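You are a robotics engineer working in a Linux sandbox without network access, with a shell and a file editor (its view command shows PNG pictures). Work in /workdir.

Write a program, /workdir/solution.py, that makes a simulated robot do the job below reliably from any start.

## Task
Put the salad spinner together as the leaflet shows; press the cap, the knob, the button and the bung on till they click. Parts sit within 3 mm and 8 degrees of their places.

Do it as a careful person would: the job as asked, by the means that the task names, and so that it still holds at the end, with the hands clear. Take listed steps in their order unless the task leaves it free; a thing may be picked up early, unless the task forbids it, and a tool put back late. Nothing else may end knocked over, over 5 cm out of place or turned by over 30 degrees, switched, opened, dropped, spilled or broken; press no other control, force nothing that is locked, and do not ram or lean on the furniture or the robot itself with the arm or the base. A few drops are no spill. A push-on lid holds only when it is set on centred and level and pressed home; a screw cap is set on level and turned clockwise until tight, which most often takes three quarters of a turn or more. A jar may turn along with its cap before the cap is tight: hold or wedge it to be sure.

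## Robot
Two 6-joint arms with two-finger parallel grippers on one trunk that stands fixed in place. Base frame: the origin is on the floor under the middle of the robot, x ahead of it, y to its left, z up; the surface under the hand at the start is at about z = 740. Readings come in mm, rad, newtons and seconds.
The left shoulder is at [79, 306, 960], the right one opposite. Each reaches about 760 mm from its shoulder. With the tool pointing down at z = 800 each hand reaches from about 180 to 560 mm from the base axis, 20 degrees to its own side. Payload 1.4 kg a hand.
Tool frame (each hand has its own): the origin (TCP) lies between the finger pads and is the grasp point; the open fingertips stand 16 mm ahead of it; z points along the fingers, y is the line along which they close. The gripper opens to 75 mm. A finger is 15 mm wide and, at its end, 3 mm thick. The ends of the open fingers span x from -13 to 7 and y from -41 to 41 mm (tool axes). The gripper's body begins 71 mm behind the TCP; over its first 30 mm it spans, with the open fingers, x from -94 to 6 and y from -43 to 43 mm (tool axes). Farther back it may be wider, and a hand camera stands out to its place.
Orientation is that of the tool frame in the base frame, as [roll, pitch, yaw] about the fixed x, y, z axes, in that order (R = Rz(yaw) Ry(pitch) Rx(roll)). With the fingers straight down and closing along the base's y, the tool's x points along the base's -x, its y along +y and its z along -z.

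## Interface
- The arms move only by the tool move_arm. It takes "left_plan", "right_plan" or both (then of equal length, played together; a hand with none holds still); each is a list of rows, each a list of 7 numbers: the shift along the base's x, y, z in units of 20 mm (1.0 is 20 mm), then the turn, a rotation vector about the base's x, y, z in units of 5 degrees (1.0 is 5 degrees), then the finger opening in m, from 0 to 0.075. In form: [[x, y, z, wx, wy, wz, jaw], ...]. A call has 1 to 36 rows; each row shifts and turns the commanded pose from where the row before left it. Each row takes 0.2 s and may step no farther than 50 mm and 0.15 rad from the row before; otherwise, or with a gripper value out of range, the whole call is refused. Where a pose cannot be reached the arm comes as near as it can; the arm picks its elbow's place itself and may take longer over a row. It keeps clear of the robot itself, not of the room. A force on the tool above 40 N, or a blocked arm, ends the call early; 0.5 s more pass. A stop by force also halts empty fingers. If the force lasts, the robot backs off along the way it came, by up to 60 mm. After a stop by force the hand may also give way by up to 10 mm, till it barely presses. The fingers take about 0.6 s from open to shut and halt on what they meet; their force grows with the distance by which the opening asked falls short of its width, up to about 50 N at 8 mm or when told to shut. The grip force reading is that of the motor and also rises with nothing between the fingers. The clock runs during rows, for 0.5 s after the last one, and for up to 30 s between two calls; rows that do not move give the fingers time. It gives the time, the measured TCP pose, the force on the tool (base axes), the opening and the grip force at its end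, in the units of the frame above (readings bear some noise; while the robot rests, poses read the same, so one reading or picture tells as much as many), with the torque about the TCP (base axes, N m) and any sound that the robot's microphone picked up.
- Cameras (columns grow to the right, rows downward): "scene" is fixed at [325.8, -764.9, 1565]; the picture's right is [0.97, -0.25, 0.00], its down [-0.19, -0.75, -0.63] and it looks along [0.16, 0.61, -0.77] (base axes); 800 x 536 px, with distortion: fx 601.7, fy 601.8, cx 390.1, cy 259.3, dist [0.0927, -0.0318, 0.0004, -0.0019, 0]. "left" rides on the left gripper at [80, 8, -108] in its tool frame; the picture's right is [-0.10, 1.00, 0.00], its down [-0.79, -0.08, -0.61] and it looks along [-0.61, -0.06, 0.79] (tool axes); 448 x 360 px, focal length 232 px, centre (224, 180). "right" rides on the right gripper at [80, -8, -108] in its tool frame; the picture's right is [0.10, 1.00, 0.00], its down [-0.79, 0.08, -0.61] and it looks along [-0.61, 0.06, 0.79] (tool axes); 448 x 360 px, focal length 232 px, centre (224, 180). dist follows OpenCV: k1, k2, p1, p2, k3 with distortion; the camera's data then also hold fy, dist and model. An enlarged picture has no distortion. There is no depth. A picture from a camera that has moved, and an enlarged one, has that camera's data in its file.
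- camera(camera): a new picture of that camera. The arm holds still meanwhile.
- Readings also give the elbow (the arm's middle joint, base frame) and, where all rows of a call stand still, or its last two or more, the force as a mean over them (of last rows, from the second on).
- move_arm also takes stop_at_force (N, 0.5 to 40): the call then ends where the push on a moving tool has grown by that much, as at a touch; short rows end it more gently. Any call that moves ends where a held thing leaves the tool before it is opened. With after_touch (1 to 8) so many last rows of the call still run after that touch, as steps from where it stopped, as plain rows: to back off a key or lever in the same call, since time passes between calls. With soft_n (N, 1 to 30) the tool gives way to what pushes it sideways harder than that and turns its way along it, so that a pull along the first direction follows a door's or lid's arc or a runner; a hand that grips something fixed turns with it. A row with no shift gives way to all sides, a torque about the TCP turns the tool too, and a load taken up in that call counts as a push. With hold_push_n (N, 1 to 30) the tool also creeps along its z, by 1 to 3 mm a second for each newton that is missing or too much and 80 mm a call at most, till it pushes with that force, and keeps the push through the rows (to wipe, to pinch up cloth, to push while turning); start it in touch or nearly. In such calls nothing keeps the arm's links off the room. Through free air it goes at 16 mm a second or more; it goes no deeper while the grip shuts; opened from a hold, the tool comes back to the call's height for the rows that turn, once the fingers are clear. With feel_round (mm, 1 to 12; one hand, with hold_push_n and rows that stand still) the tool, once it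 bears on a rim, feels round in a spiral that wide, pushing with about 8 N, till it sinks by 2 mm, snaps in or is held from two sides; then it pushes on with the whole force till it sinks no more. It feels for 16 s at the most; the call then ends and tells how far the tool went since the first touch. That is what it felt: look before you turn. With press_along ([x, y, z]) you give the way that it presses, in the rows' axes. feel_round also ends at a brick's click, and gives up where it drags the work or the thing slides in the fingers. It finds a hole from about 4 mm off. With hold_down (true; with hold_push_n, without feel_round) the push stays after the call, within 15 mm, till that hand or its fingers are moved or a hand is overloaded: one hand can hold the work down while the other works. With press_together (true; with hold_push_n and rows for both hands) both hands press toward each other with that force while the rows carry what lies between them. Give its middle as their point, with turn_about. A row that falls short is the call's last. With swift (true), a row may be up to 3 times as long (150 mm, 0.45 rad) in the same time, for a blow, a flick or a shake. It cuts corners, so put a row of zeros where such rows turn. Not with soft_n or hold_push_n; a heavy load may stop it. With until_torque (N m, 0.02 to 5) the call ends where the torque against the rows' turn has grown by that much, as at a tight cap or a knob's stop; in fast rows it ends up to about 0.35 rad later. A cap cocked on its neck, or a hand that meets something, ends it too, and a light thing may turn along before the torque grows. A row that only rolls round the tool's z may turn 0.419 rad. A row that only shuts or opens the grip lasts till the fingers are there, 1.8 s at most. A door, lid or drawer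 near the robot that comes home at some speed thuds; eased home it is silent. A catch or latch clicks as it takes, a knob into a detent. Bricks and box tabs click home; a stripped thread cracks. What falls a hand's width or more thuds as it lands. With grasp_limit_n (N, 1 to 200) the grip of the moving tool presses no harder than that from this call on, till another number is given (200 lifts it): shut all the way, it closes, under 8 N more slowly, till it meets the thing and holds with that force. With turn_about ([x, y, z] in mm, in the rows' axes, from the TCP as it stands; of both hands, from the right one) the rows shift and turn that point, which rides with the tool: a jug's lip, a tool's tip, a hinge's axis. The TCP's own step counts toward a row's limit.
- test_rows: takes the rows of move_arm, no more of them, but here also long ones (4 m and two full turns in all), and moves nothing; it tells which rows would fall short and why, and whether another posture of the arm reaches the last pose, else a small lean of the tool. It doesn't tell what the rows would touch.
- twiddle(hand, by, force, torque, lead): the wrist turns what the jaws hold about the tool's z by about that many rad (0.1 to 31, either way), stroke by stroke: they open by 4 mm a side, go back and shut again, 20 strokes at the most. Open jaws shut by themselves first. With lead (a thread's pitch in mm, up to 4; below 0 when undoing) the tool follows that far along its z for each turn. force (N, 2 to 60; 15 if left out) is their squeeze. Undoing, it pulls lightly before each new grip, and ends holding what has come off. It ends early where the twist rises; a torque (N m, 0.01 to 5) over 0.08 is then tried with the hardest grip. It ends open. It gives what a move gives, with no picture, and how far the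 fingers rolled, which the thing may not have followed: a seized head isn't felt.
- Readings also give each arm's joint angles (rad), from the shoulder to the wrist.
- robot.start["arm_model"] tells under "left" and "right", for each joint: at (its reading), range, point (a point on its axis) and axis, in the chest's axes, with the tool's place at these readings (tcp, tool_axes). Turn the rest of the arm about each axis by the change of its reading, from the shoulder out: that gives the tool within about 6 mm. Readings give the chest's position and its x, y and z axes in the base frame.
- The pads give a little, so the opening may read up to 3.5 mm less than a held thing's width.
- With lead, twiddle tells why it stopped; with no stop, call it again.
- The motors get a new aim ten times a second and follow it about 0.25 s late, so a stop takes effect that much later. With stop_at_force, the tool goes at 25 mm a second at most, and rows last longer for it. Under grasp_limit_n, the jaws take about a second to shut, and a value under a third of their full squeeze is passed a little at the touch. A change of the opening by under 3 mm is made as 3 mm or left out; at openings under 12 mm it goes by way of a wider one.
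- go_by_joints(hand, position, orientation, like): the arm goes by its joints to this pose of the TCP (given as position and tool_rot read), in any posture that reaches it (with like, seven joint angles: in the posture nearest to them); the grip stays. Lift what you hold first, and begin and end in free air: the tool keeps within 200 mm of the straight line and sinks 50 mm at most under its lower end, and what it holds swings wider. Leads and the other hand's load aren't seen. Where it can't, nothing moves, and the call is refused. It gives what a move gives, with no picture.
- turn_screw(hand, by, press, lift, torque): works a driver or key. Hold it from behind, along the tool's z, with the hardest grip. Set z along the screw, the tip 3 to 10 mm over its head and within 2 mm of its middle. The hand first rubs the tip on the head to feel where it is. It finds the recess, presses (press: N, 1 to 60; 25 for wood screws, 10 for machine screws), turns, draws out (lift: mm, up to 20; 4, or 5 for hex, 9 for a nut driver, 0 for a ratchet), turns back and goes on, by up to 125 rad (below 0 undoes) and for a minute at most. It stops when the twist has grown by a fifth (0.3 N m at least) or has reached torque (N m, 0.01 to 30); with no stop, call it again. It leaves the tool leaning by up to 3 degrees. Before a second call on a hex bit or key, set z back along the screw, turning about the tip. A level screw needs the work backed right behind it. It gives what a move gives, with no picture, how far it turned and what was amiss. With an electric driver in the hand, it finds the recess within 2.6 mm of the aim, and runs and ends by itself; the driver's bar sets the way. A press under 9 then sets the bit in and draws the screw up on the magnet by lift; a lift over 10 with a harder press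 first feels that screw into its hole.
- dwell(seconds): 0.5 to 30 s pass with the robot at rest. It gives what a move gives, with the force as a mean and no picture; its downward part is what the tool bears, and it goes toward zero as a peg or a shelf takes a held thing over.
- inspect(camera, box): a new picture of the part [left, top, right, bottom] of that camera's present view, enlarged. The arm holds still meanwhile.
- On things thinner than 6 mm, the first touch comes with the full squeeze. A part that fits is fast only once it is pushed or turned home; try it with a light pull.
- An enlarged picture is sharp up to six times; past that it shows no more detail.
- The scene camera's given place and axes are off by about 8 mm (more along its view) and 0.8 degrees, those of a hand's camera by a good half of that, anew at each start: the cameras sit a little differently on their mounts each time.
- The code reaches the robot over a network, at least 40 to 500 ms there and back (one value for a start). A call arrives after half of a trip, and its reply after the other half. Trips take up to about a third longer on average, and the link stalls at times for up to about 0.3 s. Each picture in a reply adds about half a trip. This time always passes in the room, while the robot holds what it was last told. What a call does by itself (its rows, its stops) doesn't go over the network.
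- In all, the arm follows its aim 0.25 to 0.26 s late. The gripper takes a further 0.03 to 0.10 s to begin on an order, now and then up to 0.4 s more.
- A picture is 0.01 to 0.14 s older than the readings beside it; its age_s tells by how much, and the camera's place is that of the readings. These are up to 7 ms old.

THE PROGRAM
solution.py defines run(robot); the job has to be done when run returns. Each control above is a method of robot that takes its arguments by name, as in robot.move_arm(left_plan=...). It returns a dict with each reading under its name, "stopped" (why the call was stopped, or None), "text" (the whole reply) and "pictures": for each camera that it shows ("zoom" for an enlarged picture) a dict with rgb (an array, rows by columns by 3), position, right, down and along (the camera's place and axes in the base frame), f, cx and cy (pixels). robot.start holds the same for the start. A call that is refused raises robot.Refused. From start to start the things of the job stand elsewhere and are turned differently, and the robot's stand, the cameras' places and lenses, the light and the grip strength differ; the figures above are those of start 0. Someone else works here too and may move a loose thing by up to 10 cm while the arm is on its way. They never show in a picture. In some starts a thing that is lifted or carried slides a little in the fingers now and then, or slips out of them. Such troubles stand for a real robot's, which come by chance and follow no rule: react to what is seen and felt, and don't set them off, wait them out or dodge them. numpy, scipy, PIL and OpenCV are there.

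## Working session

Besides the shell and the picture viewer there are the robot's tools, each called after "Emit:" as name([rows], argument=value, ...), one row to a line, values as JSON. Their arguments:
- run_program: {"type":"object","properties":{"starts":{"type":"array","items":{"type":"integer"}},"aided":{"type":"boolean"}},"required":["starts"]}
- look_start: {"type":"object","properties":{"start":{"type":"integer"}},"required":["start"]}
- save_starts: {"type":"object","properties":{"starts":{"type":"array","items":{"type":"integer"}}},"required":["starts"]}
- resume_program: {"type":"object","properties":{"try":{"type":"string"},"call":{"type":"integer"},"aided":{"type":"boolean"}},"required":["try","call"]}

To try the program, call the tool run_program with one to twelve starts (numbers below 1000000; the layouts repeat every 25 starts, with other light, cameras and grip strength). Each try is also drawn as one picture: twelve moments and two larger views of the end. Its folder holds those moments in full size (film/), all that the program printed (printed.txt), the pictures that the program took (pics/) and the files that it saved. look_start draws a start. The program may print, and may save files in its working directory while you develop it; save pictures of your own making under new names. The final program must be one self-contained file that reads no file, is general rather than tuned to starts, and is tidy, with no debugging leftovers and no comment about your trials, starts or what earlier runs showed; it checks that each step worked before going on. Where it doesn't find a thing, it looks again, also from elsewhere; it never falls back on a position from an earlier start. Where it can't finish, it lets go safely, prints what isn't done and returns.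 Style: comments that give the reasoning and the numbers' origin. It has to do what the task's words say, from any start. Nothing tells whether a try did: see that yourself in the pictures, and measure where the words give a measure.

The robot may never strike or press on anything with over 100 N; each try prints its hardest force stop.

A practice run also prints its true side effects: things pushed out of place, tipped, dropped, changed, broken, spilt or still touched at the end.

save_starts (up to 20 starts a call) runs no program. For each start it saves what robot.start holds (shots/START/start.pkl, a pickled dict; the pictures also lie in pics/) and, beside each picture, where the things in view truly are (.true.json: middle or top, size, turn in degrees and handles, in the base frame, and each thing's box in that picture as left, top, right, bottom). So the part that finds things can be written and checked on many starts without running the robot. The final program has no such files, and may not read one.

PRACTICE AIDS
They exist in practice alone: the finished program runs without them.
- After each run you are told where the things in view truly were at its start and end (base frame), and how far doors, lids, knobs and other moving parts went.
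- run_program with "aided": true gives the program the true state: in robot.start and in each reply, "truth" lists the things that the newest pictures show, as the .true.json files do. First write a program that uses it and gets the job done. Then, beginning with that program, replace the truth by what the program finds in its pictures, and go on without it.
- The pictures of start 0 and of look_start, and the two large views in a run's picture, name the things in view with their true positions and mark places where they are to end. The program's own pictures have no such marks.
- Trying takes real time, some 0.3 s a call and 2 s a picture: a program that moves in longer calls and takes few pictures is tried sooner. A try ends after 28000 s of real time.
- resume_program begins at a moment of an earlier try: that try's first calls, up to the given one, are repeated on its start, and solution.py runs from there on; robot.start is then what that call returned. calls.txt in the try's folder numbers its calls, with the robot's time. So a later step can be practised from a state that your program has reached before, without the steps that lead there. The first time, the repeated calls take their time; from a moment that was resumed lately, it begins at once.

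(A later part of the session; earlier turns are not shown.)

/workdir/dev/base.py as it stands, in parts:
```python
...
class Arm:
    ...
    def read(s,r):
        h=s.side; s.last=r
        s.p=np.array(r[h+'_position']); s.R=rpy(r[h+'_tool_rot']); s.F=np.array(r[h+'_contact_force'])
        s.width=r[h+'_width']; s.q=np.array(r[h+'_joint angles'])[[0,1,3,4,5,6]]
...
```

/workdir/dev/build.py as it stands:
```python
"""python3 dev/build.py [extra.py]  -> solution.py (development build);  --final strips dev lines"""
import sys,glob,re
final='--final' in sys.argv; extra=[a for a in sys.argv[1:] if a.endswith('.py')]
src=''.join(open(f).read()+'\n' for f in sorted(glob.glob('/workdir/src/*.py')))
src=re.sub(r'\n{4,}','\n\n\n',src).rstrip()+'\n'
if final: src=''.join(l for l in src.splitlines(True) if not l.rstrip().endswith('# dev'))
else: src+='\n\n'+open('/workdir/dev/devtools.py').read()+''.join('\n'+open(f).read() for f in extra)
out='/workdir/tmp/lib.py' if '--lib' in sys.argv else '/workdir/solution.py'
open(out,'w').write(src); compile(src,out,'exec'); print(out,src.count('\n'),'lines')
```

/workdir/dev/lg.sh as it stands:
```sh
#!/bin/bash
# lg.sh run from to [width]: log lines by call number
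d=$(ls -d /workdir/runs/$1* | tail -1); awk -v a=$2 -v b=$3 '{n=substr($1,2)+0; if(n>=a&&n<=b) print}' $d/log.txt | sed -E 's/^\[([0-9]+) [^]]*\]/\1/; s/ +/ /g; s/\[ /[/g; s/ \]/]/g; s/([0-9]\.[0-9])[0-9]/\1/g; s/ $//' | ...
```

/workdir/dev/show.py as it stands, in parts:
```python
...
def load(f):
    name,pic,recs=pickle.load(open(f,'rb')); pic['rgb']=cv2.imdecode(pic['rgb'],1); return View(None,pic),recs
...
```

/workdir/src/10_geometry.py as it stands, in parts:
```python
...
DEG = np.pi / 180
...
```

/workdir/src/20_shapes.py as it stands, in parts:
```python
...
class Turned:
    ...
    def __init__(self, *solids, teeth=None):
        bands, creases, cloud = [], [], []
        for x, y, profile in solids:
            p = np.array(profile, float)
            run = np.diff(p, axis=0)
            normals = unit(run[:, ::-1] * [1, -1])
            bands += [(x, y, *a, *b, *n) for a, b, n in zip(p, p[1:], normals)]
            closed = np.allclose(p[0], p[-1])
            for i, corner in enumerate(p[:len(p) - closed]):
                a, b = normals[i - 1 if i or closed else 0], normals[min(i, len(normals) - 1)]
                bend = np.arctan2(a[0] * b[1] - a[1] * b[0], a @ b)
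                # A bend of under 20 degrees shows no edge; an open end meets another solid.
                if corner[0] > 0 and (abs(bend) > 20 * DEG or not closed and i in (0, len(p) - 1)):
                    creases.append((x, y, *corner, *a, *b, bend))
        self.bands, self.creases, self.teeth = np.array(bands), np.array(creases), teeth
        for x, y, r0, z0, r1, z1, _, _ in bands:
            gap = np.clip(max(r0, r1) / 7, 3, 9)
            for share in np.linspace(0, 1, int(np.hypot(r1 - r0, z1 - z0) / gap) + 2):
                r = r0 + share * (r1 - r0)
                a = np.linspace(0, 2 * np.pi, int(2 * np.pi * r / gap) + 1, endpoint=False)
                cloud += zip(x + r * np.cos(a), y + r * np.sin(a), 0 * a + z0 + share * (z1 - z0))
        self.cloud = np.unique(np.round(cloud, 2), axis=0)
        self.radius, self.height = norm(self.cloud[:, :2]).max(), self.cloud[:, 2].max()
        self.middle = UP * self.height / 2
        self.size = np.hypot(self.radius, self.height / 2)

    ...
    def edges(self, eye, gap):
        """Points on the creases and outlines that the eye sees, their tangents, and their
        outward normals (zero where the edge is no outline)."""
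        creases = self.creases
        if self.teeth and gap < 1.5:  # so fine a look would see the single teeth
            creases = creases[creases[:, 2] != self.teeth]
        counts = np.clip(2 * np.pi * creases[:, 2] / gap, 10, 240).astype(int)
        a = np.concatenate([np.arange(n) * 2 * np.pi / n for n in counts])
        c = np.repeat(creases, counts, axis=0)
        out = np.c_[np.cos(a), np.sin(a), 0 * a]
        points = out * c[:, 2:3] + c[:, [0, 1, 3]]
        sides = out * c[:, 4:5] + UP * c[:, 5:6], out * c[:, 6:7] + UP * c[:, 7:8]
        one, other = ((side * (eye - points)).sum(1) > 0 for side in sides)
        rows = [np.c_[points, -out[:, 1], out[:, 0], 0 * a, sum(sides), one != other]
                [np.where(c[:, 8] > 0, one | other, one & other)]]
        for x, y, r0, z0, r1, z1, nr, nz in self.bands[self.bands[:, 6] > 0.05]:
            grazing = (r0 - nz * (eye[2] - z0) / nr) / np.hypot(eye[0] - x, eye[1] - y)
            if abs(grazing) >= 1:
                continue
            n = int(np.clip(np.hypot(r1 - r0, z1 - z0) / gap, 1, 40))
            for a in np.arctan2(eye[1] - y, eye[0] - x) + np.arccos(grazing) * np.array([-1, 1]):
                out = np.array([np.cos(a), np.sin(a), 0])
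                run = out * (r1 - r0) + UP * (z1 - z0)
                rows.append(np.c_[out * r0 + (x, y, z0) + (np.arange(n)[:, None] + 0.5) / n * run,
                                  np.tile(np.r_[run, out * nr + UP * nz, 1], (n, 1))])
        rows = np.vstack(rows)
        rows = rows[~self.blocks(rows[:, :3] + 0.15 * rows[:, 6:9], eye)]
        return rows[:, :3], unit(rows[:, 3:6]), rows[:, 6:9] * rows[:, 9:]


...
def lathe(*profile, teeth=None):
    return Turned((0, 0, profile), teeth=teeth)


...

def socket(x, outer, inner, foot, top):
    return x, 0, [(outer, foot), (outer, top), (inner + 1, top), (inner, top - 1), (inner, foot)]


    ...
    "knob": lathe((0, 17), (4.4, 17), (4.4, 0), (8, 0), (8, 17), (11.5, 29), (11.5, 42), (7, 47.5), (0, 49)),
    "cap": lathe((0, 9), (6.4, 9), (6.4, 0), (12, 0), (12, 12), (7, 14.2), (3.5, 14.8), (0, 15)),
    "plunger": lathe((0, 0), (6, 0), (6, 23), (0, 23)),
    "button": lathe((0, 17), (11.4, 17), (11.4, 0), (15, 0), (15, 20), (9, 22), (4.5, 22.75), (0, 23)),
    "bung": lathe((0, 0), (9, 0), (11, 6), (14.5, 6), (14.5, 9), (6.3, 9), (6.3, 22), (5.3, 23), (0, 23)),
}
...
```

View /workdir/runs/017_start26/film.png

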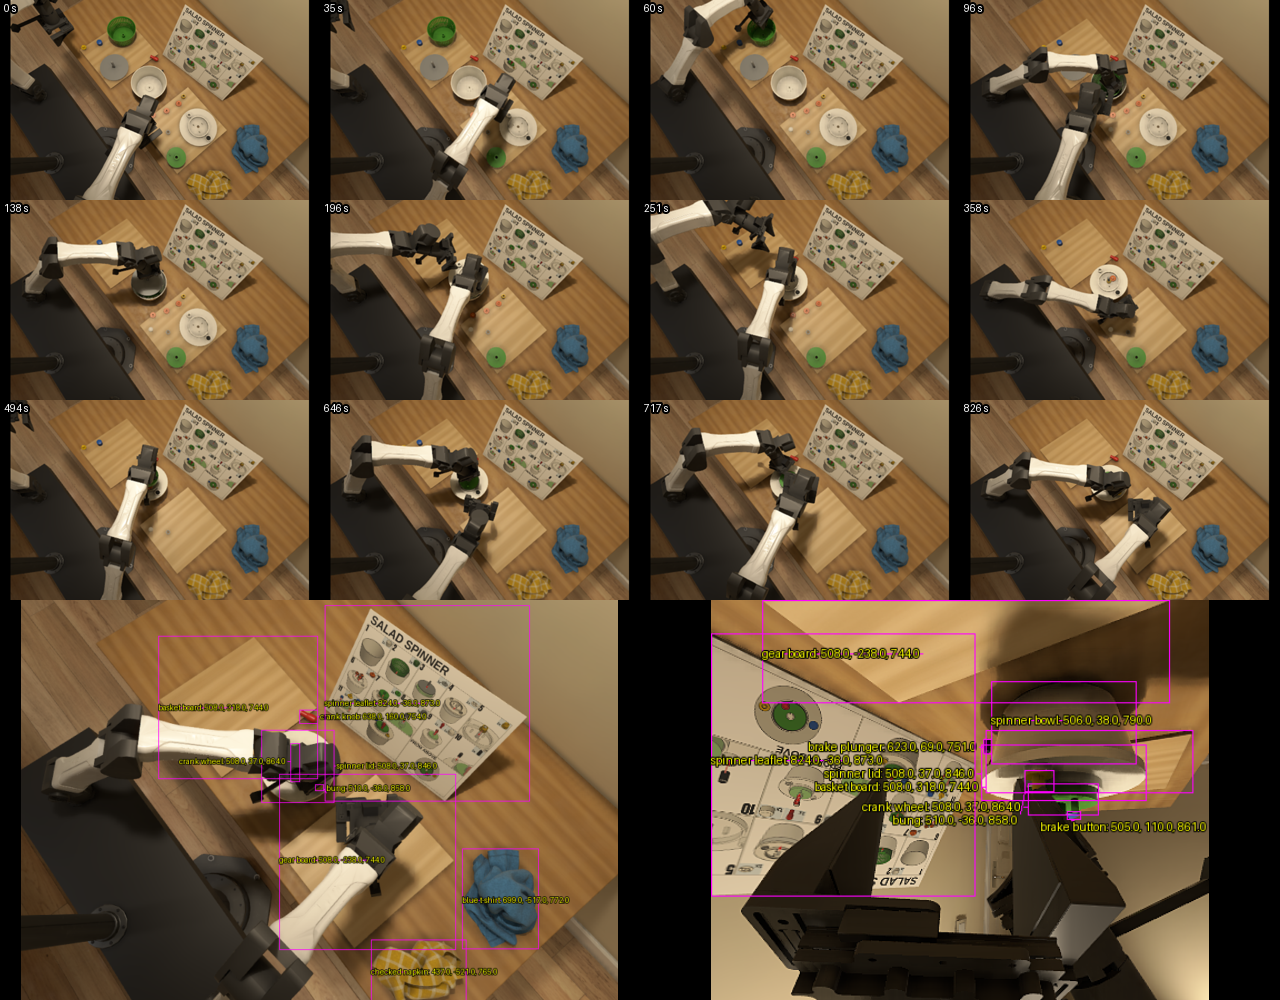

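```bash
cd /workdir; dev/lg.sh 017 476 505 220 | grep -v ' fit .* ok' | grep -v 'not visible' | cut -c1-200;  dev/lg.sh 017 540 566 220 | grep -v ' fit .* ok' | grep -v 'not visible' | cut -c1-200
```

```text
476 seen at [-0.4 0.9 10.2] slant 0.4 doubt 0.2
477 move l 1 [0.4 -0.8 0.7] -> [503.8 33. 930.5] F [-3.6 2.4 -1.2] w 22.6 57.4
477 steer 11.0 at [0.3 0.4 10.8] slant 0.4 doubt 0.2
478 move l 1 [-0.3 -0.3 -2.] -> [503.3 31.5 930.5] F [0.2 0.7 1.] w 22.6 57.4
478 steer 8.8 at [-0.0 -1.0 10.8] slant 0.5 doubt 0.3
479 move l 1 [0.0 1.0 -2.] -> [503.7 31.7 928.2] F [-0.5 0.4 0.3] w 22.6 57.1
479 steer 8.8 at [0.1 -1.1 8.4] slant 0.5 doubt 0.4
480 move l 1 [-0.0 1.1 -2.] -> [503.4 32.6 925.3] F [-0.4 0.7 0.8] w 22.6 56.9
480 steer 6.5 at [-0.6 -0.7 5.6] slant 0.4 doubt 0.4
481 move l 1 [0.6 0.7 -2.] -> [503.9 32.9 923.9] F [0. 0.1 1.5] w 22.6 56.6
481 steer 3.6 at [-0.2 -0.6 4.2] slant 0.3 doubt 0.4
482 move l 1 [0.2 0.6 -0.9] -> [503.8 33.7 921.3] F [-0.7 0.1 0.5] w 22.6 56.9
482 steer 3.3 at [-0.3 0.2 1.6] slant 0.3 doubt 0.4
483 move l 1 [0.3 -0.2 -2.5] -> [504. 32.7 920.8] F [0.1 -0.3 2.5] w 22.6 57.0
483 steer -0.8 at [0.2 -0.1 1.1] slant 0.4 doubt 0.5
484 move l 1 [-0.2 0.1 -2.5] -> [506.1 31.7 919.8] F [0.1 -0.2 8.4] w 22.6 57.2 heard: snap
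484 steer -1.4 at [2.4 -1.5 -0.0] slant 1.0 doubt 0.5
485 move l 1 [-2.4 1.4 -2.5] -> [505.3 32.6 919.2] F [0.5 -0.5 11.4] w 22.6 57.5
485 steer -2.5 at [1.6 -0.9 -0.7] slant 1.4 doubt 0.5
486 move l 1 [-1.3 0.6 -2.4] -> [505.4 31.3 918.9] F [-4.4 2. 6.2] w 22.6 57.1
486 steer -3.2 at [2.0 -1.5 -0.9] slant 1.1 doubt 0.5
487 move l 1 [-1.8 1.2 -2.4] -> [505.7 31.7 918.5] F [-5.3 3.1 7.2] w 22.6 57.2
487 steer -3.4 at [1.9 -1.4 -1.2] slant 0.6 doubt 0.5
488 move l 1 [-1.9 1.4 -2.5] -> [505. 32. 917.9] F [-0.3 0.5 13.9] w 22.6 57.3
488 steer -3.7 at [1.3 -1.0 -1.8] slant 0.7 doubt 0.5
489 move l 1 [-1.3 1.0 -2.5] -> [504.1 32.5 917.5] F [-2.4 1.7 16.4] w 22.6 56.8
489 steer -4.3 at [0.5 -0.6 -2.3] slant 1.1 doubt 0.5
490 move l 1 [-0.3 0.3 -2.4] -> [504.6 31.5 917.2] F [-3.8 2.7 14.2] w 22.6 56.6
490 steer -4.8 at [1.1 -1.1 -2.5] slant 0.8 doubt 0.6
491 move l 1 [-1.1 1.1 -2.5] -> [504.6 32.6 916.6] F [-2.9 1.1 18.8] w 22.6 57.2
491 steer -5.0 at [0.9 -0.7 -3.1] slant 1.0 doubt 0.6
492 move l 1 [-0.6 0.5 -2.4] -> [505.7 33. 915.8] F [-5.4 3.2 19.5] w 22.6 57.3
492 steer -5.7 at [1.4 -0.9 -3.8] slant 0.5 doubt 0.6
493 move l 1 [-1.4 0.9 -2.5] -> [505.6 33.3 915.2] F [-4.9 2.7 24.5] w 22.6 56.6
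493 steer -6.4 at [1.4 -0.6 -4.5] slant 0.8 doubt 0.6
494 move l 1 [-1.4 0.6 -2.5] -> [504.3 33.2 914.] F [-5.8 2.6 24.6] w 22.6 56.8
494 steer -7.0 at [0.6 -0.1 -5.7] slant 1.2 doubt 0.6
495 move l 1 [-0.3 -0.0 -2.4] -> [505.2 33.2 912.8] F [-6.3 3.8 23.7] w 22.6 57.2
495 steer -8.3 at [1.0 -0.4 -6.8] slant 0.5 doubt 0.6
496 move l 1 [-1.1 0.4 -1.8] -> [503.3 33.2 910.4] F [-5.5 2.4 25.3] w 22.6 57.4
496 steer -8.7 at [-0.3 0.4 -9.1] slant 0.4 doubt 0.6
497 fit left px4.7 lid m0.2 n56 s2.2 BAD d [1.2 0.2 1.5] [0.0 -0.2 1.8]
497 fit left px5.0 plate m0.3 n74 s0.7 BAD d [-0.9 -0.8 0.4] [-0.0 0. -0.0]
499 fit right px4.2 cap m0.6 n27 s4.5 LOOSE d [3.3 -1.3 7.5] [-0.0 -1.0 -0.1]
499 seen at [0.0 0.1 -4.8] slant 0.2 doubt 2.3
500 move l 10 [14.4 -12.9 22.8] -> [505.3 30.5 918.] F [-6.5 3.8 11.4] w 22.6 57.2
501 move l 2 [0. 0. 0.] -> [503.9 30.9 910.7] F [-0.8 -1. 1.8] w 32.5 0.0
502 move l 3 [1.2 0.2 27.9] -> [508.2 29.5 934.5] F [-0.4 0.3 -1.3] w 32.5 0.2
505 seen at [-0.1 -0.1 0.3] slant 0.2 doubt 0.3
505 truth [([510.0, 40.0, 898.0], 0, [890.0, 905.0])] [([508.0, 40.0, 790.0], 0, [740.0, 840.0])]
505 ===== button left lean 20 w 30 drop 0.0 cost 0.6
540 seen at [0.9 -0.0 13.7] slant 0.8 doubt 0.1
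541 move l 1 [-0.8 0.0 1.2] -> [511.2 107.2 890.] F [-1.9 0.9 -1.8] w 28.7 56.8
541 steer 15.0 at [1.1 -0.1 14.3] slant 0.8 doubt 0.1
542 move l 1 [-1.1 0.1 0.6] -> [510.7 107.1 889.9] F [2.6 -0.9 0.2] w 28.7 56.7
542 steer 15.0 at [0.8 -0.0 14.2] slant 0.8 doubt 0.2
543 move l 1 [-0.7 0.0 -2.] -> [508.7 107.3 887.] F [3.5 -1. 0.] w 28.7 56.9
543 steer 12.3 at [-1.2 0.2 11.5] slant 0.8 doubt 0.3
544 move l 1 [1.2 -0.2 -2.] -> [509.4 107.4 886.2] F [-3.2 1.3 0.3] w 28.7 57.4
544 steer 9.5 at [-0.6 0.0 10.7] slant 0.8 doubt 0.3
545 move l 1 [0.7 -0.0 -2.] -> [510.2 107.6 885.4] F [0. -0.3 0.4] w 28.7 56.7
545 steer 8.7 at [-0.0 -0.2 9.8] slant 0.8 doubt 0.3
546 move l 1 [0.0 0.2 -2.] -> [510.6 108. 883.6] F [0.3 0.6 0.5] w 28.7 56.9
546 steer 7.8 at [0.1 -0.3 8.1] slant 0.8 doubt 0.3
547 move l 1 [-0.1 0.3 -0.8] -> [510.6 107.9 883.3] F [-0.1 0.4 1.5] w 28.7 57.0
547 steer 7.3 at [0.1 -0.3 7.8] slant 0.8 doubt 0.3
548 move l 1 [-0.1 0.3 -2.5] -> [510.6 108.2 881.5] F [-0.2 0.3 0.9] w 28.7 57.1
548 steer 5.3 at [0.0 -0.0 6.0] slant 0.8 doubt 0.4
549 move l 1 [-0.0 0.0 -2.5] -> [509.8 107.6 880.1] F [0.9 0.1 8.] w 28.7 57.4 heard: snap
549 steer 3.5 at [-0.3 0. 4.6] slant 0.8 doubt 0.4
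550 move l 1 [0.3 0. -2.5] -> [510.2 108.1 879.1] F [-0.1 0.2 11.9] w 28.7 57.2
550 steer 2.1 at [-0.2 -0.0 3.6] slant 0.8 doubt 0.4
551 move l 1 [0.2 0.0 -2.5] -> [510.3 108.5 878.6] F [0.1 0.7 13.9] w 28.7 57.1
551 steer 1.1 at [-0.2 0.1 3.1] slant 0.7 doubt 0.4
552 move l 1 [0.2 -0.1 -2.5] -> [510. 108. 878.] F [1.1 1. 16.8] w 28.7 56.7
552 steer 0.6 at [-0.3 -0.1 2.5] slant 0.6 doubt 0.4
553 move l 1 [0.3 0.1 -2.5] -> [509.9 107.8 877.6] F [-1.3 1. 18.4] w 28.7 57.1
553 steer 0.0 at [-0.6 -0.8 2.1] slant 0.2 doubt 0.5
554 move l 1 [0.6 0.8 -2.5] -> [509.5 107.7 876.8] F [-0.7 2.1 23.4] w 28.7 57.5
554 steer -0.4 at [-1.0 -0.9 1.2] slant 0.2 doubt 0.5
555 move l 1 [1.0 0.9 -2.5] -> [509.8 107.5 876.] F [-6.5 4.2 23.6] w 28.7 57.2
555 steer -1.2 at [-0.8 -1.2 0.5] slant 0.1 doubt 0.5
556 move l 1 [0.7 1.2 -2.5] -> [510.2 109.5 874.9] F [-5.1 1.8 26.3] w 28.7 57.4
556 steer -2.0 at [-0.5 0.3 -0.5] slant 0.2 doubt 0.5
557 move l 1 [0.5 -0.3 -2.5] -> [509.8 109.4 872.5] F [-6.4 3.9 27.3] w 28.7 56.6
557 steer -3.1 at [-1.1 0.2 -2.8] slant 0.5 doubt 0.6
558 move l 1 [1.1 -0.2 -2.5] -> [508.5 110. 870.2] F [-4.8 2.2 27.8] w 28.7 56.7
558 steer -5.4 at [-2.6 0.8 -5.0] slant 0.8 doubt 0.6
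559 move l 1 [2.6 -0.8 -2.5] -> [509.8 109.5 869.4] F [-10.2 3. 30.5] w 28.7 56.6
559 steer -7.6 at [-1.4 0.4 -5.7] slant 1.1 doubt 0.6
560 fit left px3.3 lid m0.3 n192 s0.8 BAD d [-0.3 -0.1 0.2] [-0.5 0.0 -0.0]
562 fit right px3.8 button m0.5 n13 s0.3 BAD d [0.6 -0.3 0.0] [0.1 0.0 -0.0]
562 seen at [-1.3 0.2 -5.9] slant 1.2 doubt 6.6
563 move l 8 [-9.8 -0.0 18.3] -> [509.7 107.9 878.] F [-4.7 1.7 10.6] w 28.6 56.8
564 move l 2 [0. 0. 0.] -> [509.5 108.2 871.4] F [-4.1 2.1 -1.3] w 38.6 0.1
565 move l 6 [0.0 0.5 30.4] -> [512.1 108.1 899.5] F [-2.2 -0.1 -1.2] w 38.6 0.0
```

```bash
cd /workdir; dev/lg.sh 017 596 648 220 | grep -v ' fit .* ok' | grep -v 'not visible' | cut -c1-200; dev/lg.sh 017 240 254 220 | grep -v 'not visible'; sed -n '480,500p' runs/017*/calls.txt | cut -c1-200
```

```text
596 seen at [-0.1 -0.1 9.8] slant 0.3 doubt 0.1
597 move l 1 [0.1 0.1 -1.3] -> [500.3 -45.1 898.6] F [-0.1 0.2 0.5] w 11.6 57.5
597 steer 8.5 at [0.1 -0.4 9.6] slant 0.4 doubt 0.2
600 seen at [0.2 -0.4 9.9] slant 0.5 doubt 0.1
601 move l 1 [-0.2 0.4 -2.] -> [500.3 -44.7 896.2] F [2.6 -1.9 -0.1] w 11.6 57.1
601 steer 8.0 at [0.0 -0.1 7.5] slant 0.4 doubt 0.2
602 move l 1 [-0.0 0.1 -2.] -> [500.7 -44.5 895.1] F [3.1 -2. 1.4] w 11.6 57.6
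602 steer 5.6 at [0.2 -0.3 6.4] slant 0.4 doubt 0.3
603 move l 1 [-0.2 0.3 -2.] -> [500.5 -44.4 894.] F [2.1 -2.6 3.5] w 11.6 57.1
603 steer 4.4 at [0.1 -0.2 5.3] slant 0.6 doubt 0.3
604 move l 1 [-0.1 0.2 -2.] -> [501.1 -43.9 892.9] F [2. -1.7 5.1] w 11.6 57.0
604 steer 3.3 at [0.4 -0.1 4.2] slant 0.6 doubt 0.3
605 move l 1 [-0.4 0.1 -2.] -> [500.5 -44.3 892.1] F [1.7 -1.8 7.5] w 11.6 56.8
605 steer 2.2 at [0.4 0.1 3.4] slant 0.7 doubt 0.3
608 seen at [0.0 0.0 4.8] slant 1.0 doubt 0.2
608 ENTRY FAILED
609 move l 2 [1.1 -0.7 7.3] -> [504.5 -47.2 899.6] F [-3.3 3.2 -1.6] w 11.6 56.8
610 move l 1 [-3.7 2.8 -2.] -> [501.8 -45.8 897.8] F [-3.8 4. -0.1] w 11.6 57.0
610 steer 10.0 at [1.6 -0.9 10.6] slant 0.5 doubt 0.5
613 seen at [1.1 0.8 10.0] slant 0.2 doubt 0.1
616 seen at [1.2 0.8 9.9] slant 0.3 doubt 0.1
617 move l 1 [-1.2 -0.8 -1.4] -> [500.9 -45. 897.4] F [0.3 -0.5 -0.3] w 11.6 57.4
617 steer 8.5 at [1.3 0.6 10.0] slant 0.2 doubt 0.2
620 fit right px4.5 bung m0.8 n211 s1.6 LOOSE d [-1.4 2.7 -3.2] [0.0 0.2 0.0]
620 seen at [0.1 2.1 7.7] slant 0.1 doubt 1.8
621 move l 1 [-0.1 -2.1 0.2] -> [500. -46.5 896.9] F [-4.4 2.8 -1.3] w 11.6 56.9
621 steer 8.0 at [-0.6 0.4 7.5] slant 0.1 doubt 1.8
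622 move l 1 [0.6 -0.4 0.4] -> [501. -46.9 897.3] F [-4.7 3.5 0.] w 11.6 56.7
622 steer 8.0 at [0.2 -0.2 7.9] slant 0.1 doubt 1.8
623 move l 1 [-0.2 0.2 -2.] -> [499.7 -46.1 894.6] F [-0.2 0.5 1.7] w 11.6 56.5
623 steer 5.9 at [-1.0 0.9 5.4] slant 0.5 doubt 1.8
624 move l 1 [1.0 -0.9 -2.] -> [500.1 -46.2 893.5] F [-5.2 5.1 1.5] w 11.6 56.7
624 steer 3.4 at [-0.8 0.7 4.3] slant 0.6 doubt 1.8
625 move l 1 [0.8 -0.7 -2.] -> [500.2 -46.4 892.1] F [-5.6 5. 3.9] w 11.6 57.1
625 steer 2.4 at [-0.7 0.7 3.0] slant 0.9 doubt 1.8
626 move l 1 [0.7 -0.7 -2.] -> [500.2 -46.4 891.3] F [-5. 4. 5.3] w 11.6 57.5
626 steer 1.1 at [-0.7 0.7 2.3] slant 1.0 doubt 1.8
627 move l 1 [0.3 -0.4 -1.6] -> [500.4 -46.2 889.5] F [-0.4 -0.1 9.9] w 11.6 57.2
627 steer 0.8 at [-0.0 0.8 0.4] slant 0.7 doubt 1.8
628 move l 1 [0.0 -0.8 -2.5] -> [500.5 -46.5 888.8] F [-3.8 2.3 9.9] w 11.6 57.0
628 steer -2.0 at [0.1 0.5 -0.2] slant 0.7 doubt 1.8
629 move l 1 [-0.1 -0.5 -2.5] -> [500.8 -46.7 888.3] F [-3.1 1.6 10.1] w 11.6 57.1
629 steer -2.7 at [0.4 0.2 -0.7] slant 0.7 doubt 1.8
630 move l 1 [-0.4 -0.2 -2.5] -> [501.6 -49. 886.1] F [-3. 1. 8.7] w 11.6 57.3 heard: snap
630 steer -3.3 at [1.6 -2.2 -3.0] slant 0.9 doubt 1.7
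631 move l 1 [-1.6 2.2 -2.5] -> [501.6 -48. 885.4] F [-2. 0.5 14.8] w 11.6 57.2
631 steer -5.6 at [1.8 -1.3 -3.8] slant 1.3 doubt 1.7
632 move l 1 [-1.1 1.4 -2.3] -> [501.7 -47.6 884.8] F [-6.2 3.5 12.1] w 11.6 57.8
632 steer -6.3 at [1.1 -1.6 -4.2] slant 0.9 doubt 1.7
633 move l 1 [-1.1 1.6 -2.5] -> [501.5 -46.9 884.3] F [-3.2 0.2 17.2] w 11.6 56.9
633 steer -6.7 at [0.9 -1.0 -4.7] slant 1.0 doubt 1.7
634 move l 1 [-1. 1.0 -2.5] -> [501.6 -46.2 883.8] F [-4. 1.3 19.] w 11.6 56.9
634 steer -7.2 at [1.1 -0.7 -5.3] slant 1.3 doubt 1.7
635 move l 1 [-0.5 0.5 -2.3] -> [502. -46.5 883.3] F [-7.3 2.9 18.6] w 11.6 57.4
635 steer -7.8 at [1.3 -1. -5.7] slant 0.9 doubt 1.7
636 move l 1 [-1.3 0.9 -2.5] -> [501.3 -46. 882.9] F [-5.5 2.3 21.4] w 11.6 57.1
636 steer -8.2 at [0.8 -0.6 -6.1] slant 1.3 doubt 1.7
637 move l 1 [-0.3 0.3 -2.3] -> [502.1 -47.7 882.2] F [-6.9 3.6 21.2] w 11.6 57.4
637 steer -8.7 at [1.1 -2.3 -6.7] slant 0.6 doubt 1.7
638 move l 1 [-1.2 2.3 -1.9] -> [502. -47.1 882.2] F [-6.2 1.5 24.9] w 11.6 56.9
638 steer -8.7 at [1.1 -1.8 -6.7] slant 0.8 doubt 1.7
639 move l 1 [-1.1 1.8 -1.9] -> [501.4 -45.8 880.9] F [-6.5 1.3 25.4] w 11.6 57.1
639 steer -8.7 at [0.6 -0.8 -8.0] slant 1.2 doubt 1.7
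640 fit left px4.7 lid m0.2 n473 s4.6 BAD d [-1.8 -0.8 -2.6] [0.0 -0.1 -6.9]
642 fit right px3.6 lid m0.6 n336 s0.8 LOOSE d [1.0 -1.6 2.4] [0.2 0.0 3.0]
642 seen at [0.7 2.4 -0.8] slant 1.9 doubt 1.2
643 move l 9 [7.8 -6.9 21.8] -> [502. -46.2 886.3] F [-1.1 -0.7 10.5] w 11.6 56.9
644 move l 2 [0. 0. 0.] -> [502.5 -45.8 884.9] F [-1.5 1.2 4.7] w 20.5 0.0
645 move l 3 [0.1 1.7 23.6] -> [501.3 -44.1 899.2] F [-0.4 0.5 -0.5] w 20.5 0.1
646 fit left px4.6 lid m0.2 n275 s5.5 BAD d [0.5 1.9 0.3] [-0.4 -0.4 8.7]
646 fit left px4.7 bung m0.7 n293 s3.4 LOOSE d [2.9 1.8 7.0] [-1.2 -0.0 2.2]
648 seen at [0.0 -0.0 -0.0] slant 0.6 doubt 0.5
648 truth [([510.0, -36.0, 858.0], 1, [846.0, 869.0])] [([506.0, 38.0, 790.0], 0, [740.0, 840.0])]
241 move r 22 [-335.6 -547.6 107.7] -> [199. -514.2 1007.5] F [1.9 -3. 1.7] w 22.6 0.0
243 move l 14 [-47.0 -312.4 -155.4] -> [482.6 -129.8 815.8] F [-0.9 0.5 1.3] w 32.1 0.1
245 fit left px5.3 planet m0.9 n162 s5.6 LOOSE d [-0.4 -2.5 5.4] [-0.4 0. -0.1]
247 move l 2 [2.9 -2.0 -12.8] -> [485.9 -129.7 801.9] F [-3.5 4.4 0.5] w 32.1 0.0
248 fit left px6.4 planet m0.9 n197 s8.1 ok d [-0.9 -1.3 0.7] [-0.1 -0.0 -0.0]
249 move l 2 [0.1 -2.5 -5.7] -> [486.6 -133. 796.1] F [-4. 3.7 1.] w 32.1 0.0
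250 move l 2 [-1.3 -0.3 -3.8] -> [487. -133.4 792.9] F [-0.6 -0.4 0.9] w 32.1 0.0
251 move l 1 [-1.7 0.1 -0.6] -> [484.7 -132.1 788.] F [2.7 -2.7 -0.4] w 32.1 0.1
252 move l 2 [0.3 -1.4 3.9] -> [485.4 -134.2 790.4] F [-0.9 1.5 -0.3] w 32.1 0.0
253 move l 1 [-0.7 0.4 1.5] -> [486.3 -133.9 792.3] F [2.7 -4.7 -1.7] w 32.1 0.1
253 at grasp, off [-1. 0.7 -0.4 0.2 0.2 -0.2]
254 move l 2 [0. 0. 0.] -> [486.2 -133.9 792.3] F [3.1 -2.5 -0.5] w 27.8 56.6
254 TROUBLE the fingers did not get the planet
480 632.8 s move_arm
481 633.8 s move_arm
482 634.9 s move_arm
483 635.9 s move_arm
484 636.9 s move_arm
485 638.0 s move_arm
486 639.0 s move_arm
487 640.1 s move_arm
488 641.1 s move_arm
489 642.2 s move_arm
490 643.2 s move_arm
491 644.3 s move_arm
492 645.4 s move_arm
493 646.4 s move_arm
494 647.4 s move_arm
495 648.4 s move_arm
496 649.5 s move_arm
497 649.8 s inspect
498 650.6 s inspect
499 651.3 s inspect
500 654.4 s move_arm
```

```bash
cd /workdir; python3 dev/build.py --lib; (python3 dev/tomo.py cap tmp/a.png 017 0,0,0,15,-3,18;  python3 dev/tomo.py button tmp/b.png 017 0,0,0,18,-3,26 ) > tmp/o1.txt & python3 dev/tomo.py bung tmp/c.png 017 0,0,0,18,-3,26; python3 dev/tomo.py wheel tmp/d.png 017 33,0,0,6,22,44; wait; cat tmp/o1.txt; python3 - <<'E'
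import cv2,numpy as np,re,collections
cv2.imwrite('tmp/m.png',np.hstack([cv2.imread(f'tmp/{x}.png') for x in 'abcd']))
calls={int(l.split()[0]):l.split()[3] for l in open('runs/017_start26/calls.txt') if l.split()[0].isdigit()}
first={};last={}
for l in open('runs/017_start26/log.txt'):
    m=re.match(r'\[(\d+) (\d+)s r(\d+)\]',l)
    if m: first.setdefault(int(m[1]),int(m[3])); last[int(m[1])]=int(m[3])
a=collections.defaultdict(list); b=collections.defaultdict(list)
for n in first:
    if n-1 in last: a[calls.get(n)].append(first[n]-last[n-1]); b[calls.get(n)].append(last[n]-first[n])
for k in a: print(k,len(a[k]),np.mean(a[k]).round(2),np.mean(b[k]).round(2))
print(max(last.values()),collections.Counter(v for k,v in calls.items() if k>194))
E
ls runs/017*/pics | wc -l; ls runs/017*/pics | head -8; ps aux --sort=-%cpu | head -4 | cut -c1-150
```

```text
/workdir/tmp/lib.py 1525 lines
22 views, mean match 0.802
(0.0, 0.0) [(5.5, 23.1, 0.82), (9.3, 0.0, 0.76), (14.5, 9.0, 0.75), (14.5, 5.9, 0.74), (0.1, 25.6, 0.72), (0.0, 20.5, 0.65), (1.2, -3.0, 0.61), (6.6, 9.1, 0.57), (12.8, 2.9, 0.5), (1.9, 24.9, 0.47)]
11 views, mean match 0.849
(33.0, 0.0) [(0.0, 42.0, 0.68), (2.9, 40.6, 0.68), (4.2, 24.6, 0.58), (4.3, 38.1, 0.54), (0.3, 39.7, 0.52), (4.2, 32.4, 0.49), (4.2, 28.1, 0.49), (4.3, 30.1, 0.49), (1.5, 24.1, 0.49), (5.0, 43.7, 0.48)]
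11 views, mean match 0.819
(0.0, 0.0) [(12.0, 0.0, 0.72), (12.0, 12.0, 0.62), (7.2, 15.7, 0.45), (9.2, 14.5, 0.44), (8.6, 14.9, 0.44), (12.2, 1.9, 0.3), (14.3, 10.2, 0.3), (12.1, 3.7, 0.3), (12.2, 5.6, 0.28), (14.9, 11.6, 0.28)]
13 views, mean match 0.896
(0.0, 0.0) [(15.0, 20.0, 0.79), (15.0, 0.0, 0.76), (8.4, 24.5, 0.47), (11.9, 22.3, 0.46), (9.6, 23.8, 0.45), (15.2, 3.7, 0.4), (15.2, 4.6, 0.39), (15.1, 6.0, 0.38), (15.0, 8.5, 0.37), (15.1, 7.3, 0.37)]
inspect 153 1.43 0.13
move_arm 203 2.36 0.02
camera 18 0.67 0.11
1188 Counter({'move_arm': 236, 'inspect': 160, 'test_rows': 33, 'camera': 25})
372
228_zoom.json
228_zoom.png
234_right.json
234_right.png
235_zoom.json
235_zoom.png
236_zoom.json
236_zoom.png
USER       PID %CPU %MEM    VSZ   RSS TTY      STAT START   TIME COMMAND
root         1  0.3  0.3  65412 13308 ?        S<Ll 18:47   0:34 /process_api --firecracker-init --addr 0.0.0.0:2024 --max-ws-buffer-size 32768 --bloc
root      1394  0.2  0.0      0     0 ?        I    19:03   0:22 [kdamond.0]
```

View /workdir/tmp/m.png

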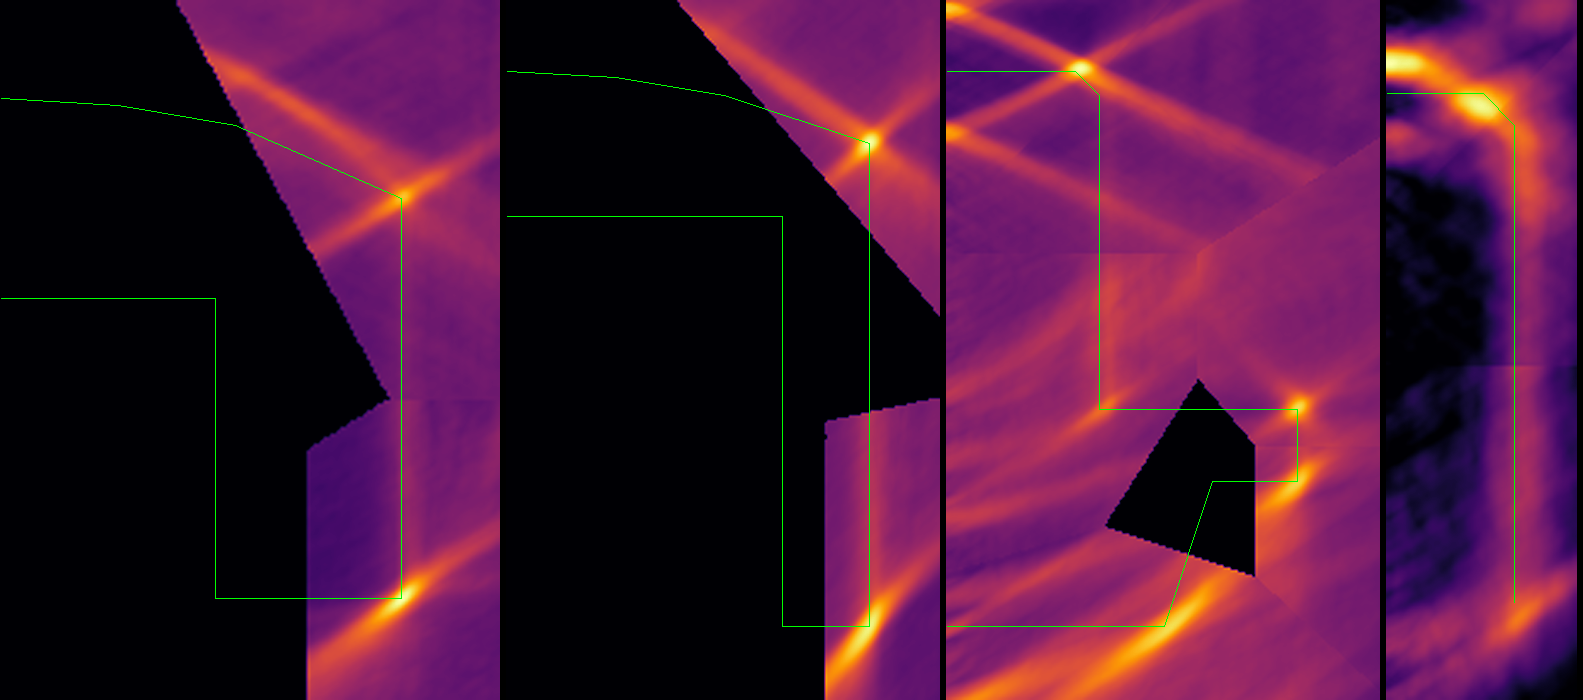

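```bash
cd /workdir; python3 - <<'E'
p='src/20_shapes.py'; s=open(p).read()
s=s.replace("(12, 12), (7, 14.2), (3.5, 14.8), (0, 15))","*dome(12, 12))")
s=s.replace("(15, 20), (9, 22), (4.5, 22.75), (0, 23))","*dome(15, 20))")
s=s.replace("lathe((0, 0), (9, 0), (11, 6), (14.5, 6), (14.5, 9), (6.3, 9), (6.3, 22), (5.3, 23), (0, 23))","lathe((0, 0), (9.3, 0), (10.5, 1.2), (10.5, 6), (14.5, 6), (14.5, 9), (6.5, 9), (6.5, 22),\n                  (5.5, 23), (0, 23))")
s=s.replace('''def socket(''','''def dome(radius, foot):
    return [(radius, foot), (0.93 * radius, foot + 1.1), (0.78 * radius, foot + 1.9), (0.45 * radius, foot + 2.7),
            (0, foot + 3)]


def socket(''')
open(p,'w').write(s)
E
python3 dev/build.py --lib; python3 dev/show.py tmp/m.png 4 450 $(grep -E "fit (left|right|scene) px[4-9].* (bung|cap|button)" runs/017*/log.txt | awk '{n=substr($1,2); if(NR%5==1) printf "runs/017_start26/v/%04d.pkl:%s:22\n", n, $7}' | head -8)
python3 - <<'E'
import json,glob,numpy as np
for k in range(25):
    T={}
    for f in glob.glob(f'shots/{k}/pics/*.true.json')+glob.glob(f'shots/{k+25}/pics/*.true.json'):
        for t in json.load(open(f)): T.setdefault(t['name']+(str(round(t['centre'][0]/5)) if 'planet' in t['name'] else ''),t)
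    b=np.array(T['spinner bowl']['centre'][:2]); g=lambda n:(np.round(np.array(T[n]['centre'][:2])-b).tolist(),T[n]['yaw']) if n in T else None
    xs=np.array([t['centre'][:2] for n,t in T.items() if any(w in n for w in('gear','crank','spinner b','spinner lid','drive','collar','brake','cap','bung')) and 'board' not in n])
    print(k,b,g('gear board'),g('basket board'),xs.min(0),xs.max(0),{n.split()[-1][:6]:t['tilt'] for n,t in T.items() if t.get('tilt') and 'leaf' not in n and 'knob' not in n and t['size'][0]<200 and 'nap' not in n})
E
```

```text
/workdir/tmp/lib.py 1531 linesTraceback (most recent call last):
  File "<stdin>", line 5, in <module>
TypeError: string indices must be integers, not 'str'
```

View /workdir/tmp/m.png

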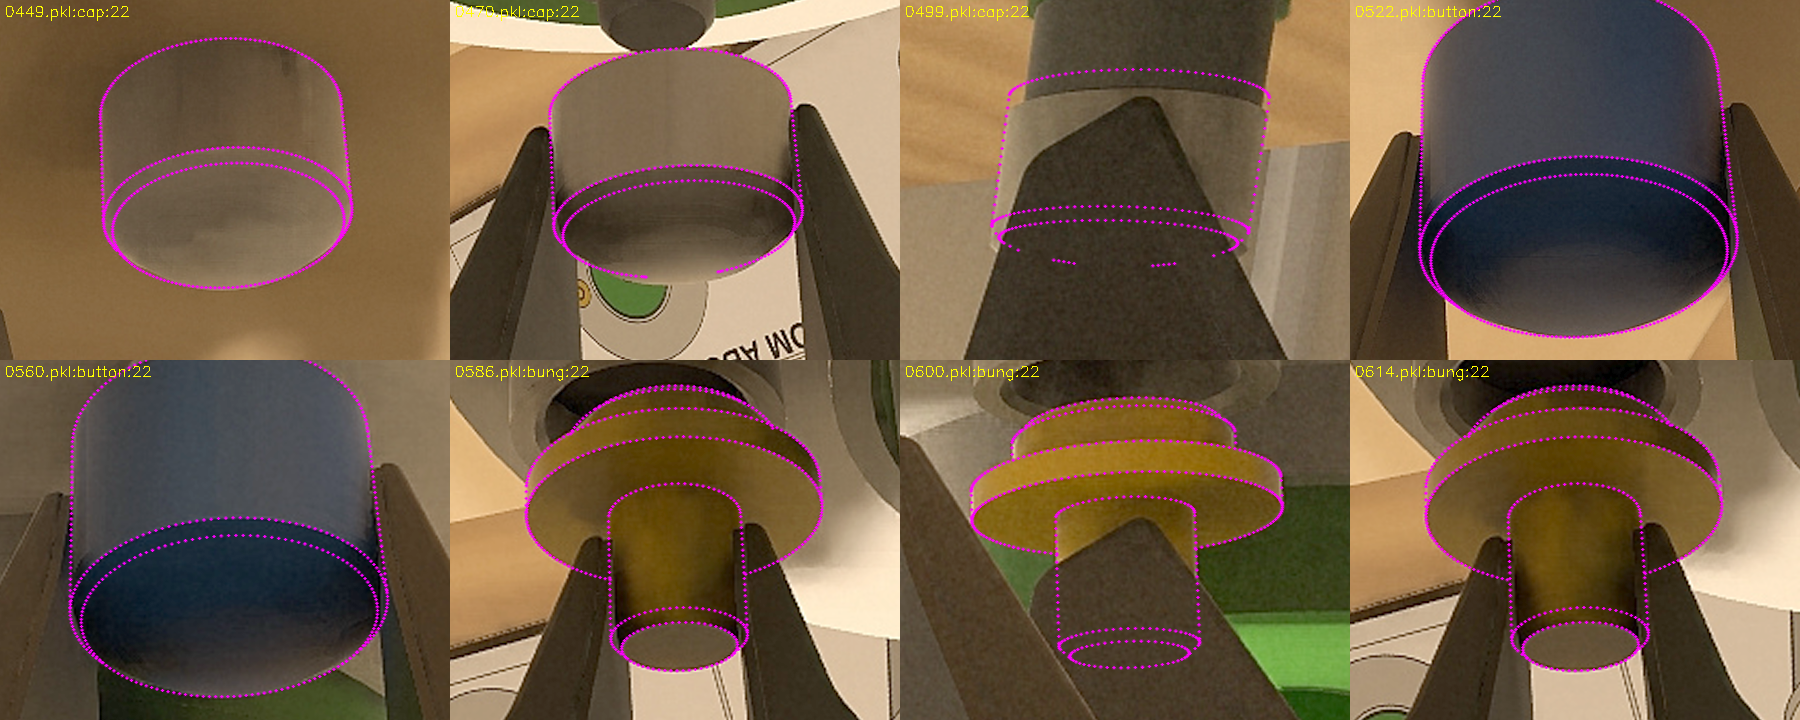

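```bash
cd /workdir; python3 - <<'E'
p='src/20_shapes.py'; s=open(p).read()
a=s.index("                # A bend of under 20 degrees"); b=s.index("        self.bands, self.creases, self.teeth")
s=s[:a]+'''                if not closed and i in (0, len(p) - 1):
                    bend = np.pi / 2  # an open end meets another solid
                if corner[0] > 0:
                    creases.append((x, y, *corner, *a, *b, bend))
'''+s[b:]
s=s.replace('''        rows = [np.c_[points, -out[:, 1], out[:, 0], 0 * a, sum(sides), one != other]
                [np.where(c[:, 8] > 0, one | other, one & other)]]''','''        outline = (one != other) & (c[:, 8] > 0)
        sharp = np.abs(c[:, 8]) > 32 * DEG  # a softer bend shows only as an outline
        rows = [np.c_[points, -out[:, 1], out[:, 0], 0 * a, sum(sides), outline][outline | one & other & sharp]]''')
open(p,'w').write(s)
E
python3 dev/build.py --lib; head -c 600 shots/3/pics/*scene*.true.json; echo
python3 - <<'E'
import json,glob,numpy as np
for k in range(25):
    T={}
    for f in glob.glob(f'shots/{k}/pics/*.true.json')+glob.glob(f'shots/{k+25}/pics/*.true.json'):
        d=json.load(open(f)); d=d if isinstance(d,list) else next(v for v in d.values() if isinstance(v,list))
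        for t in d: T.setdefault(t['name']+(str(round(t['centre'][0]/5)) if 'planet' in t['name'] else ''),t)
    b=np.array(T['spinner bowl']['centre'][:2]); g=lambda n:(np.round(np.array(T[n]['centre'][:2])-b).astype(int).tolist(),T[n]['yaw']) if n in T else None
    xs=np.array([t['centre'][:2] for n,t in T.items() if any(w in n for w in('gear','crank','spinner b','spinner lid','drive','collar','brake','cap','bung')) and 'board' not in n])
    print(k,b,g('gear board'),g('basket board'),xs.min(0),xs.max(0),{n.split()[-1][:6]:t['tilt'] for n,t in T.items() if t.get('tilt') and 'leaf' not in n and 'knob' not in n and t['size'][0]<200 and 'nap' not in n})
E
```

```text
/workdir/tmp/lib.py 1533 lines
{"time_s": 0.0, "things": [{"name": "spinner bowl", "centre": [543.0, 30.0, 790.0], "size": [180.0, 180.0, 100.0], "yaw": -2.0, "tilt": 0, "foot_top_z": [740.0, 840.0], "box": [314, 171, 429, 284]}, {"name": "spinner basket", "centre": [615.0, 368.0, 787.0], "size": [156.0, 156.0, 78.0], "yaw": -172.0, "tilt": 0, "foot_top_z": [748.0, 826.0], "box": [97, 227, 206, 328]}, {"name": "drive plate", "centre": [384.0, 246.0, 785.0], "size": [158.0, 158.0, 74.0], "yaw": 82.0, "tilt": 0, "foot_top_z": [748.0, 822.0], "box": [238, 333, 342, 436]}, {"name": "spinner lid", "centre": [570.0, -283.0, 761.0
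0 [508. -60.] ([0, -278], -90.0) ([0, 278], -90.0) [ 341. -454.] [667. 343.] {}
1 [508.  40.] ([0, -278], -90.0) None [ 367. -325.] [638. 460.] {}
2 [408. -10.] ([0, -278], -90.0) None [ 253. -393.] [561. 431.] {'button': 27}
3 [543.  30.] ([-35, -268], -90.0) ([-35, 288], -90.0) [ 352. -373.] [682. 481.] {'gear70': 23, 'bung': 5}
4 [489. -68.] ([-75, -267], -90.0) None [ 255. -412.] [560. 355.] {}
5 [508.  40.] ([0, -278], -90.0) ([0, 278], -90.0) [ 359. -365.] [641. 479.] {'button': 21}
6 [458. -10.] ([0, -278], -90.0) None [ 284. -363.] [632. 375.] {'gear57': 27}
7 [520.  39.] ([-12, -277], -90.0) ([-12, 279], -90.0) [ 375. -399.] [653. 476.] {'cap': 23, 'button': 26}
8 [458. -10.] ([0, -278], -90.0) None [ 305. -437.] [633. 414.] {}
9 [528.  45.] ([-20, -283], -90.0) None [ 330. -322.] [654. 466.] {'gear91': 31, 'gear66': 20}
10 [508. -60.] ([0, -278], -90.0) None [ 345. -413.] [701. 365.] {'gear': 90}
11 [ 508. -110.] ([0, -278], -90.0) None [ 356. -444.] [671. 291.] {'gear90': 23}
12 [ 528. -111.] ([-70, -277], -90.0) None [ 294. -465.] [607. 327.] {'button': 24}
13 [508.  20.] ([0, -258], -90.0) None [ 333. -307.] [673. 480.] {'gear67': 27, 'bung': 49}
14 [529.  50.] ([-21, -288], -90.0) ([-21, 268], -90.0) [ 348. -370.] [669. 482.] {'gear85': 26, 'button': 18}
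15 [508. 140.] None None [ 330. -213.] [665. 517.] {'gear66': 21}
16 [508.  40.] None ([0, 278], -90.0) [ 344. -353.] [672. 466.] {'gear94': 25, 'wheel': 8}
17 [508. 140.] None None [ 329. -249.] [689. 536.] {'gear12': 33, 'gear92': 26, 'gear66': 20}
18 [469. -62.] ([-11, -276], -90.0) None [ 312. -413.] [618. 355.] {}
19 [458. -10.] ([0, -278], -90.0) None [ 327. -359.] [617. 343.] {}
20 [510.  42.] None ([-3, 281], -88.0) [ 346. -303.] [648. 480.] {'button': 24}
21 [510.  33.] ([-2, -271], -90.0) None [ 353. -303.] [668. 441.] {}
22 [408. -10.] ([0, -278], -90.0) None [ 247. -374.] [613. 417.] {'gear64': 26}
23 [522. 240.] ([-14, -278], -90.0) None [ 360. -186.] [655. 659.] {'gear': 90}
24 [508. -60.] ([0, -278], -90.0) None [ 330. -439.] [726. 340.] {'gear66': 21}
```

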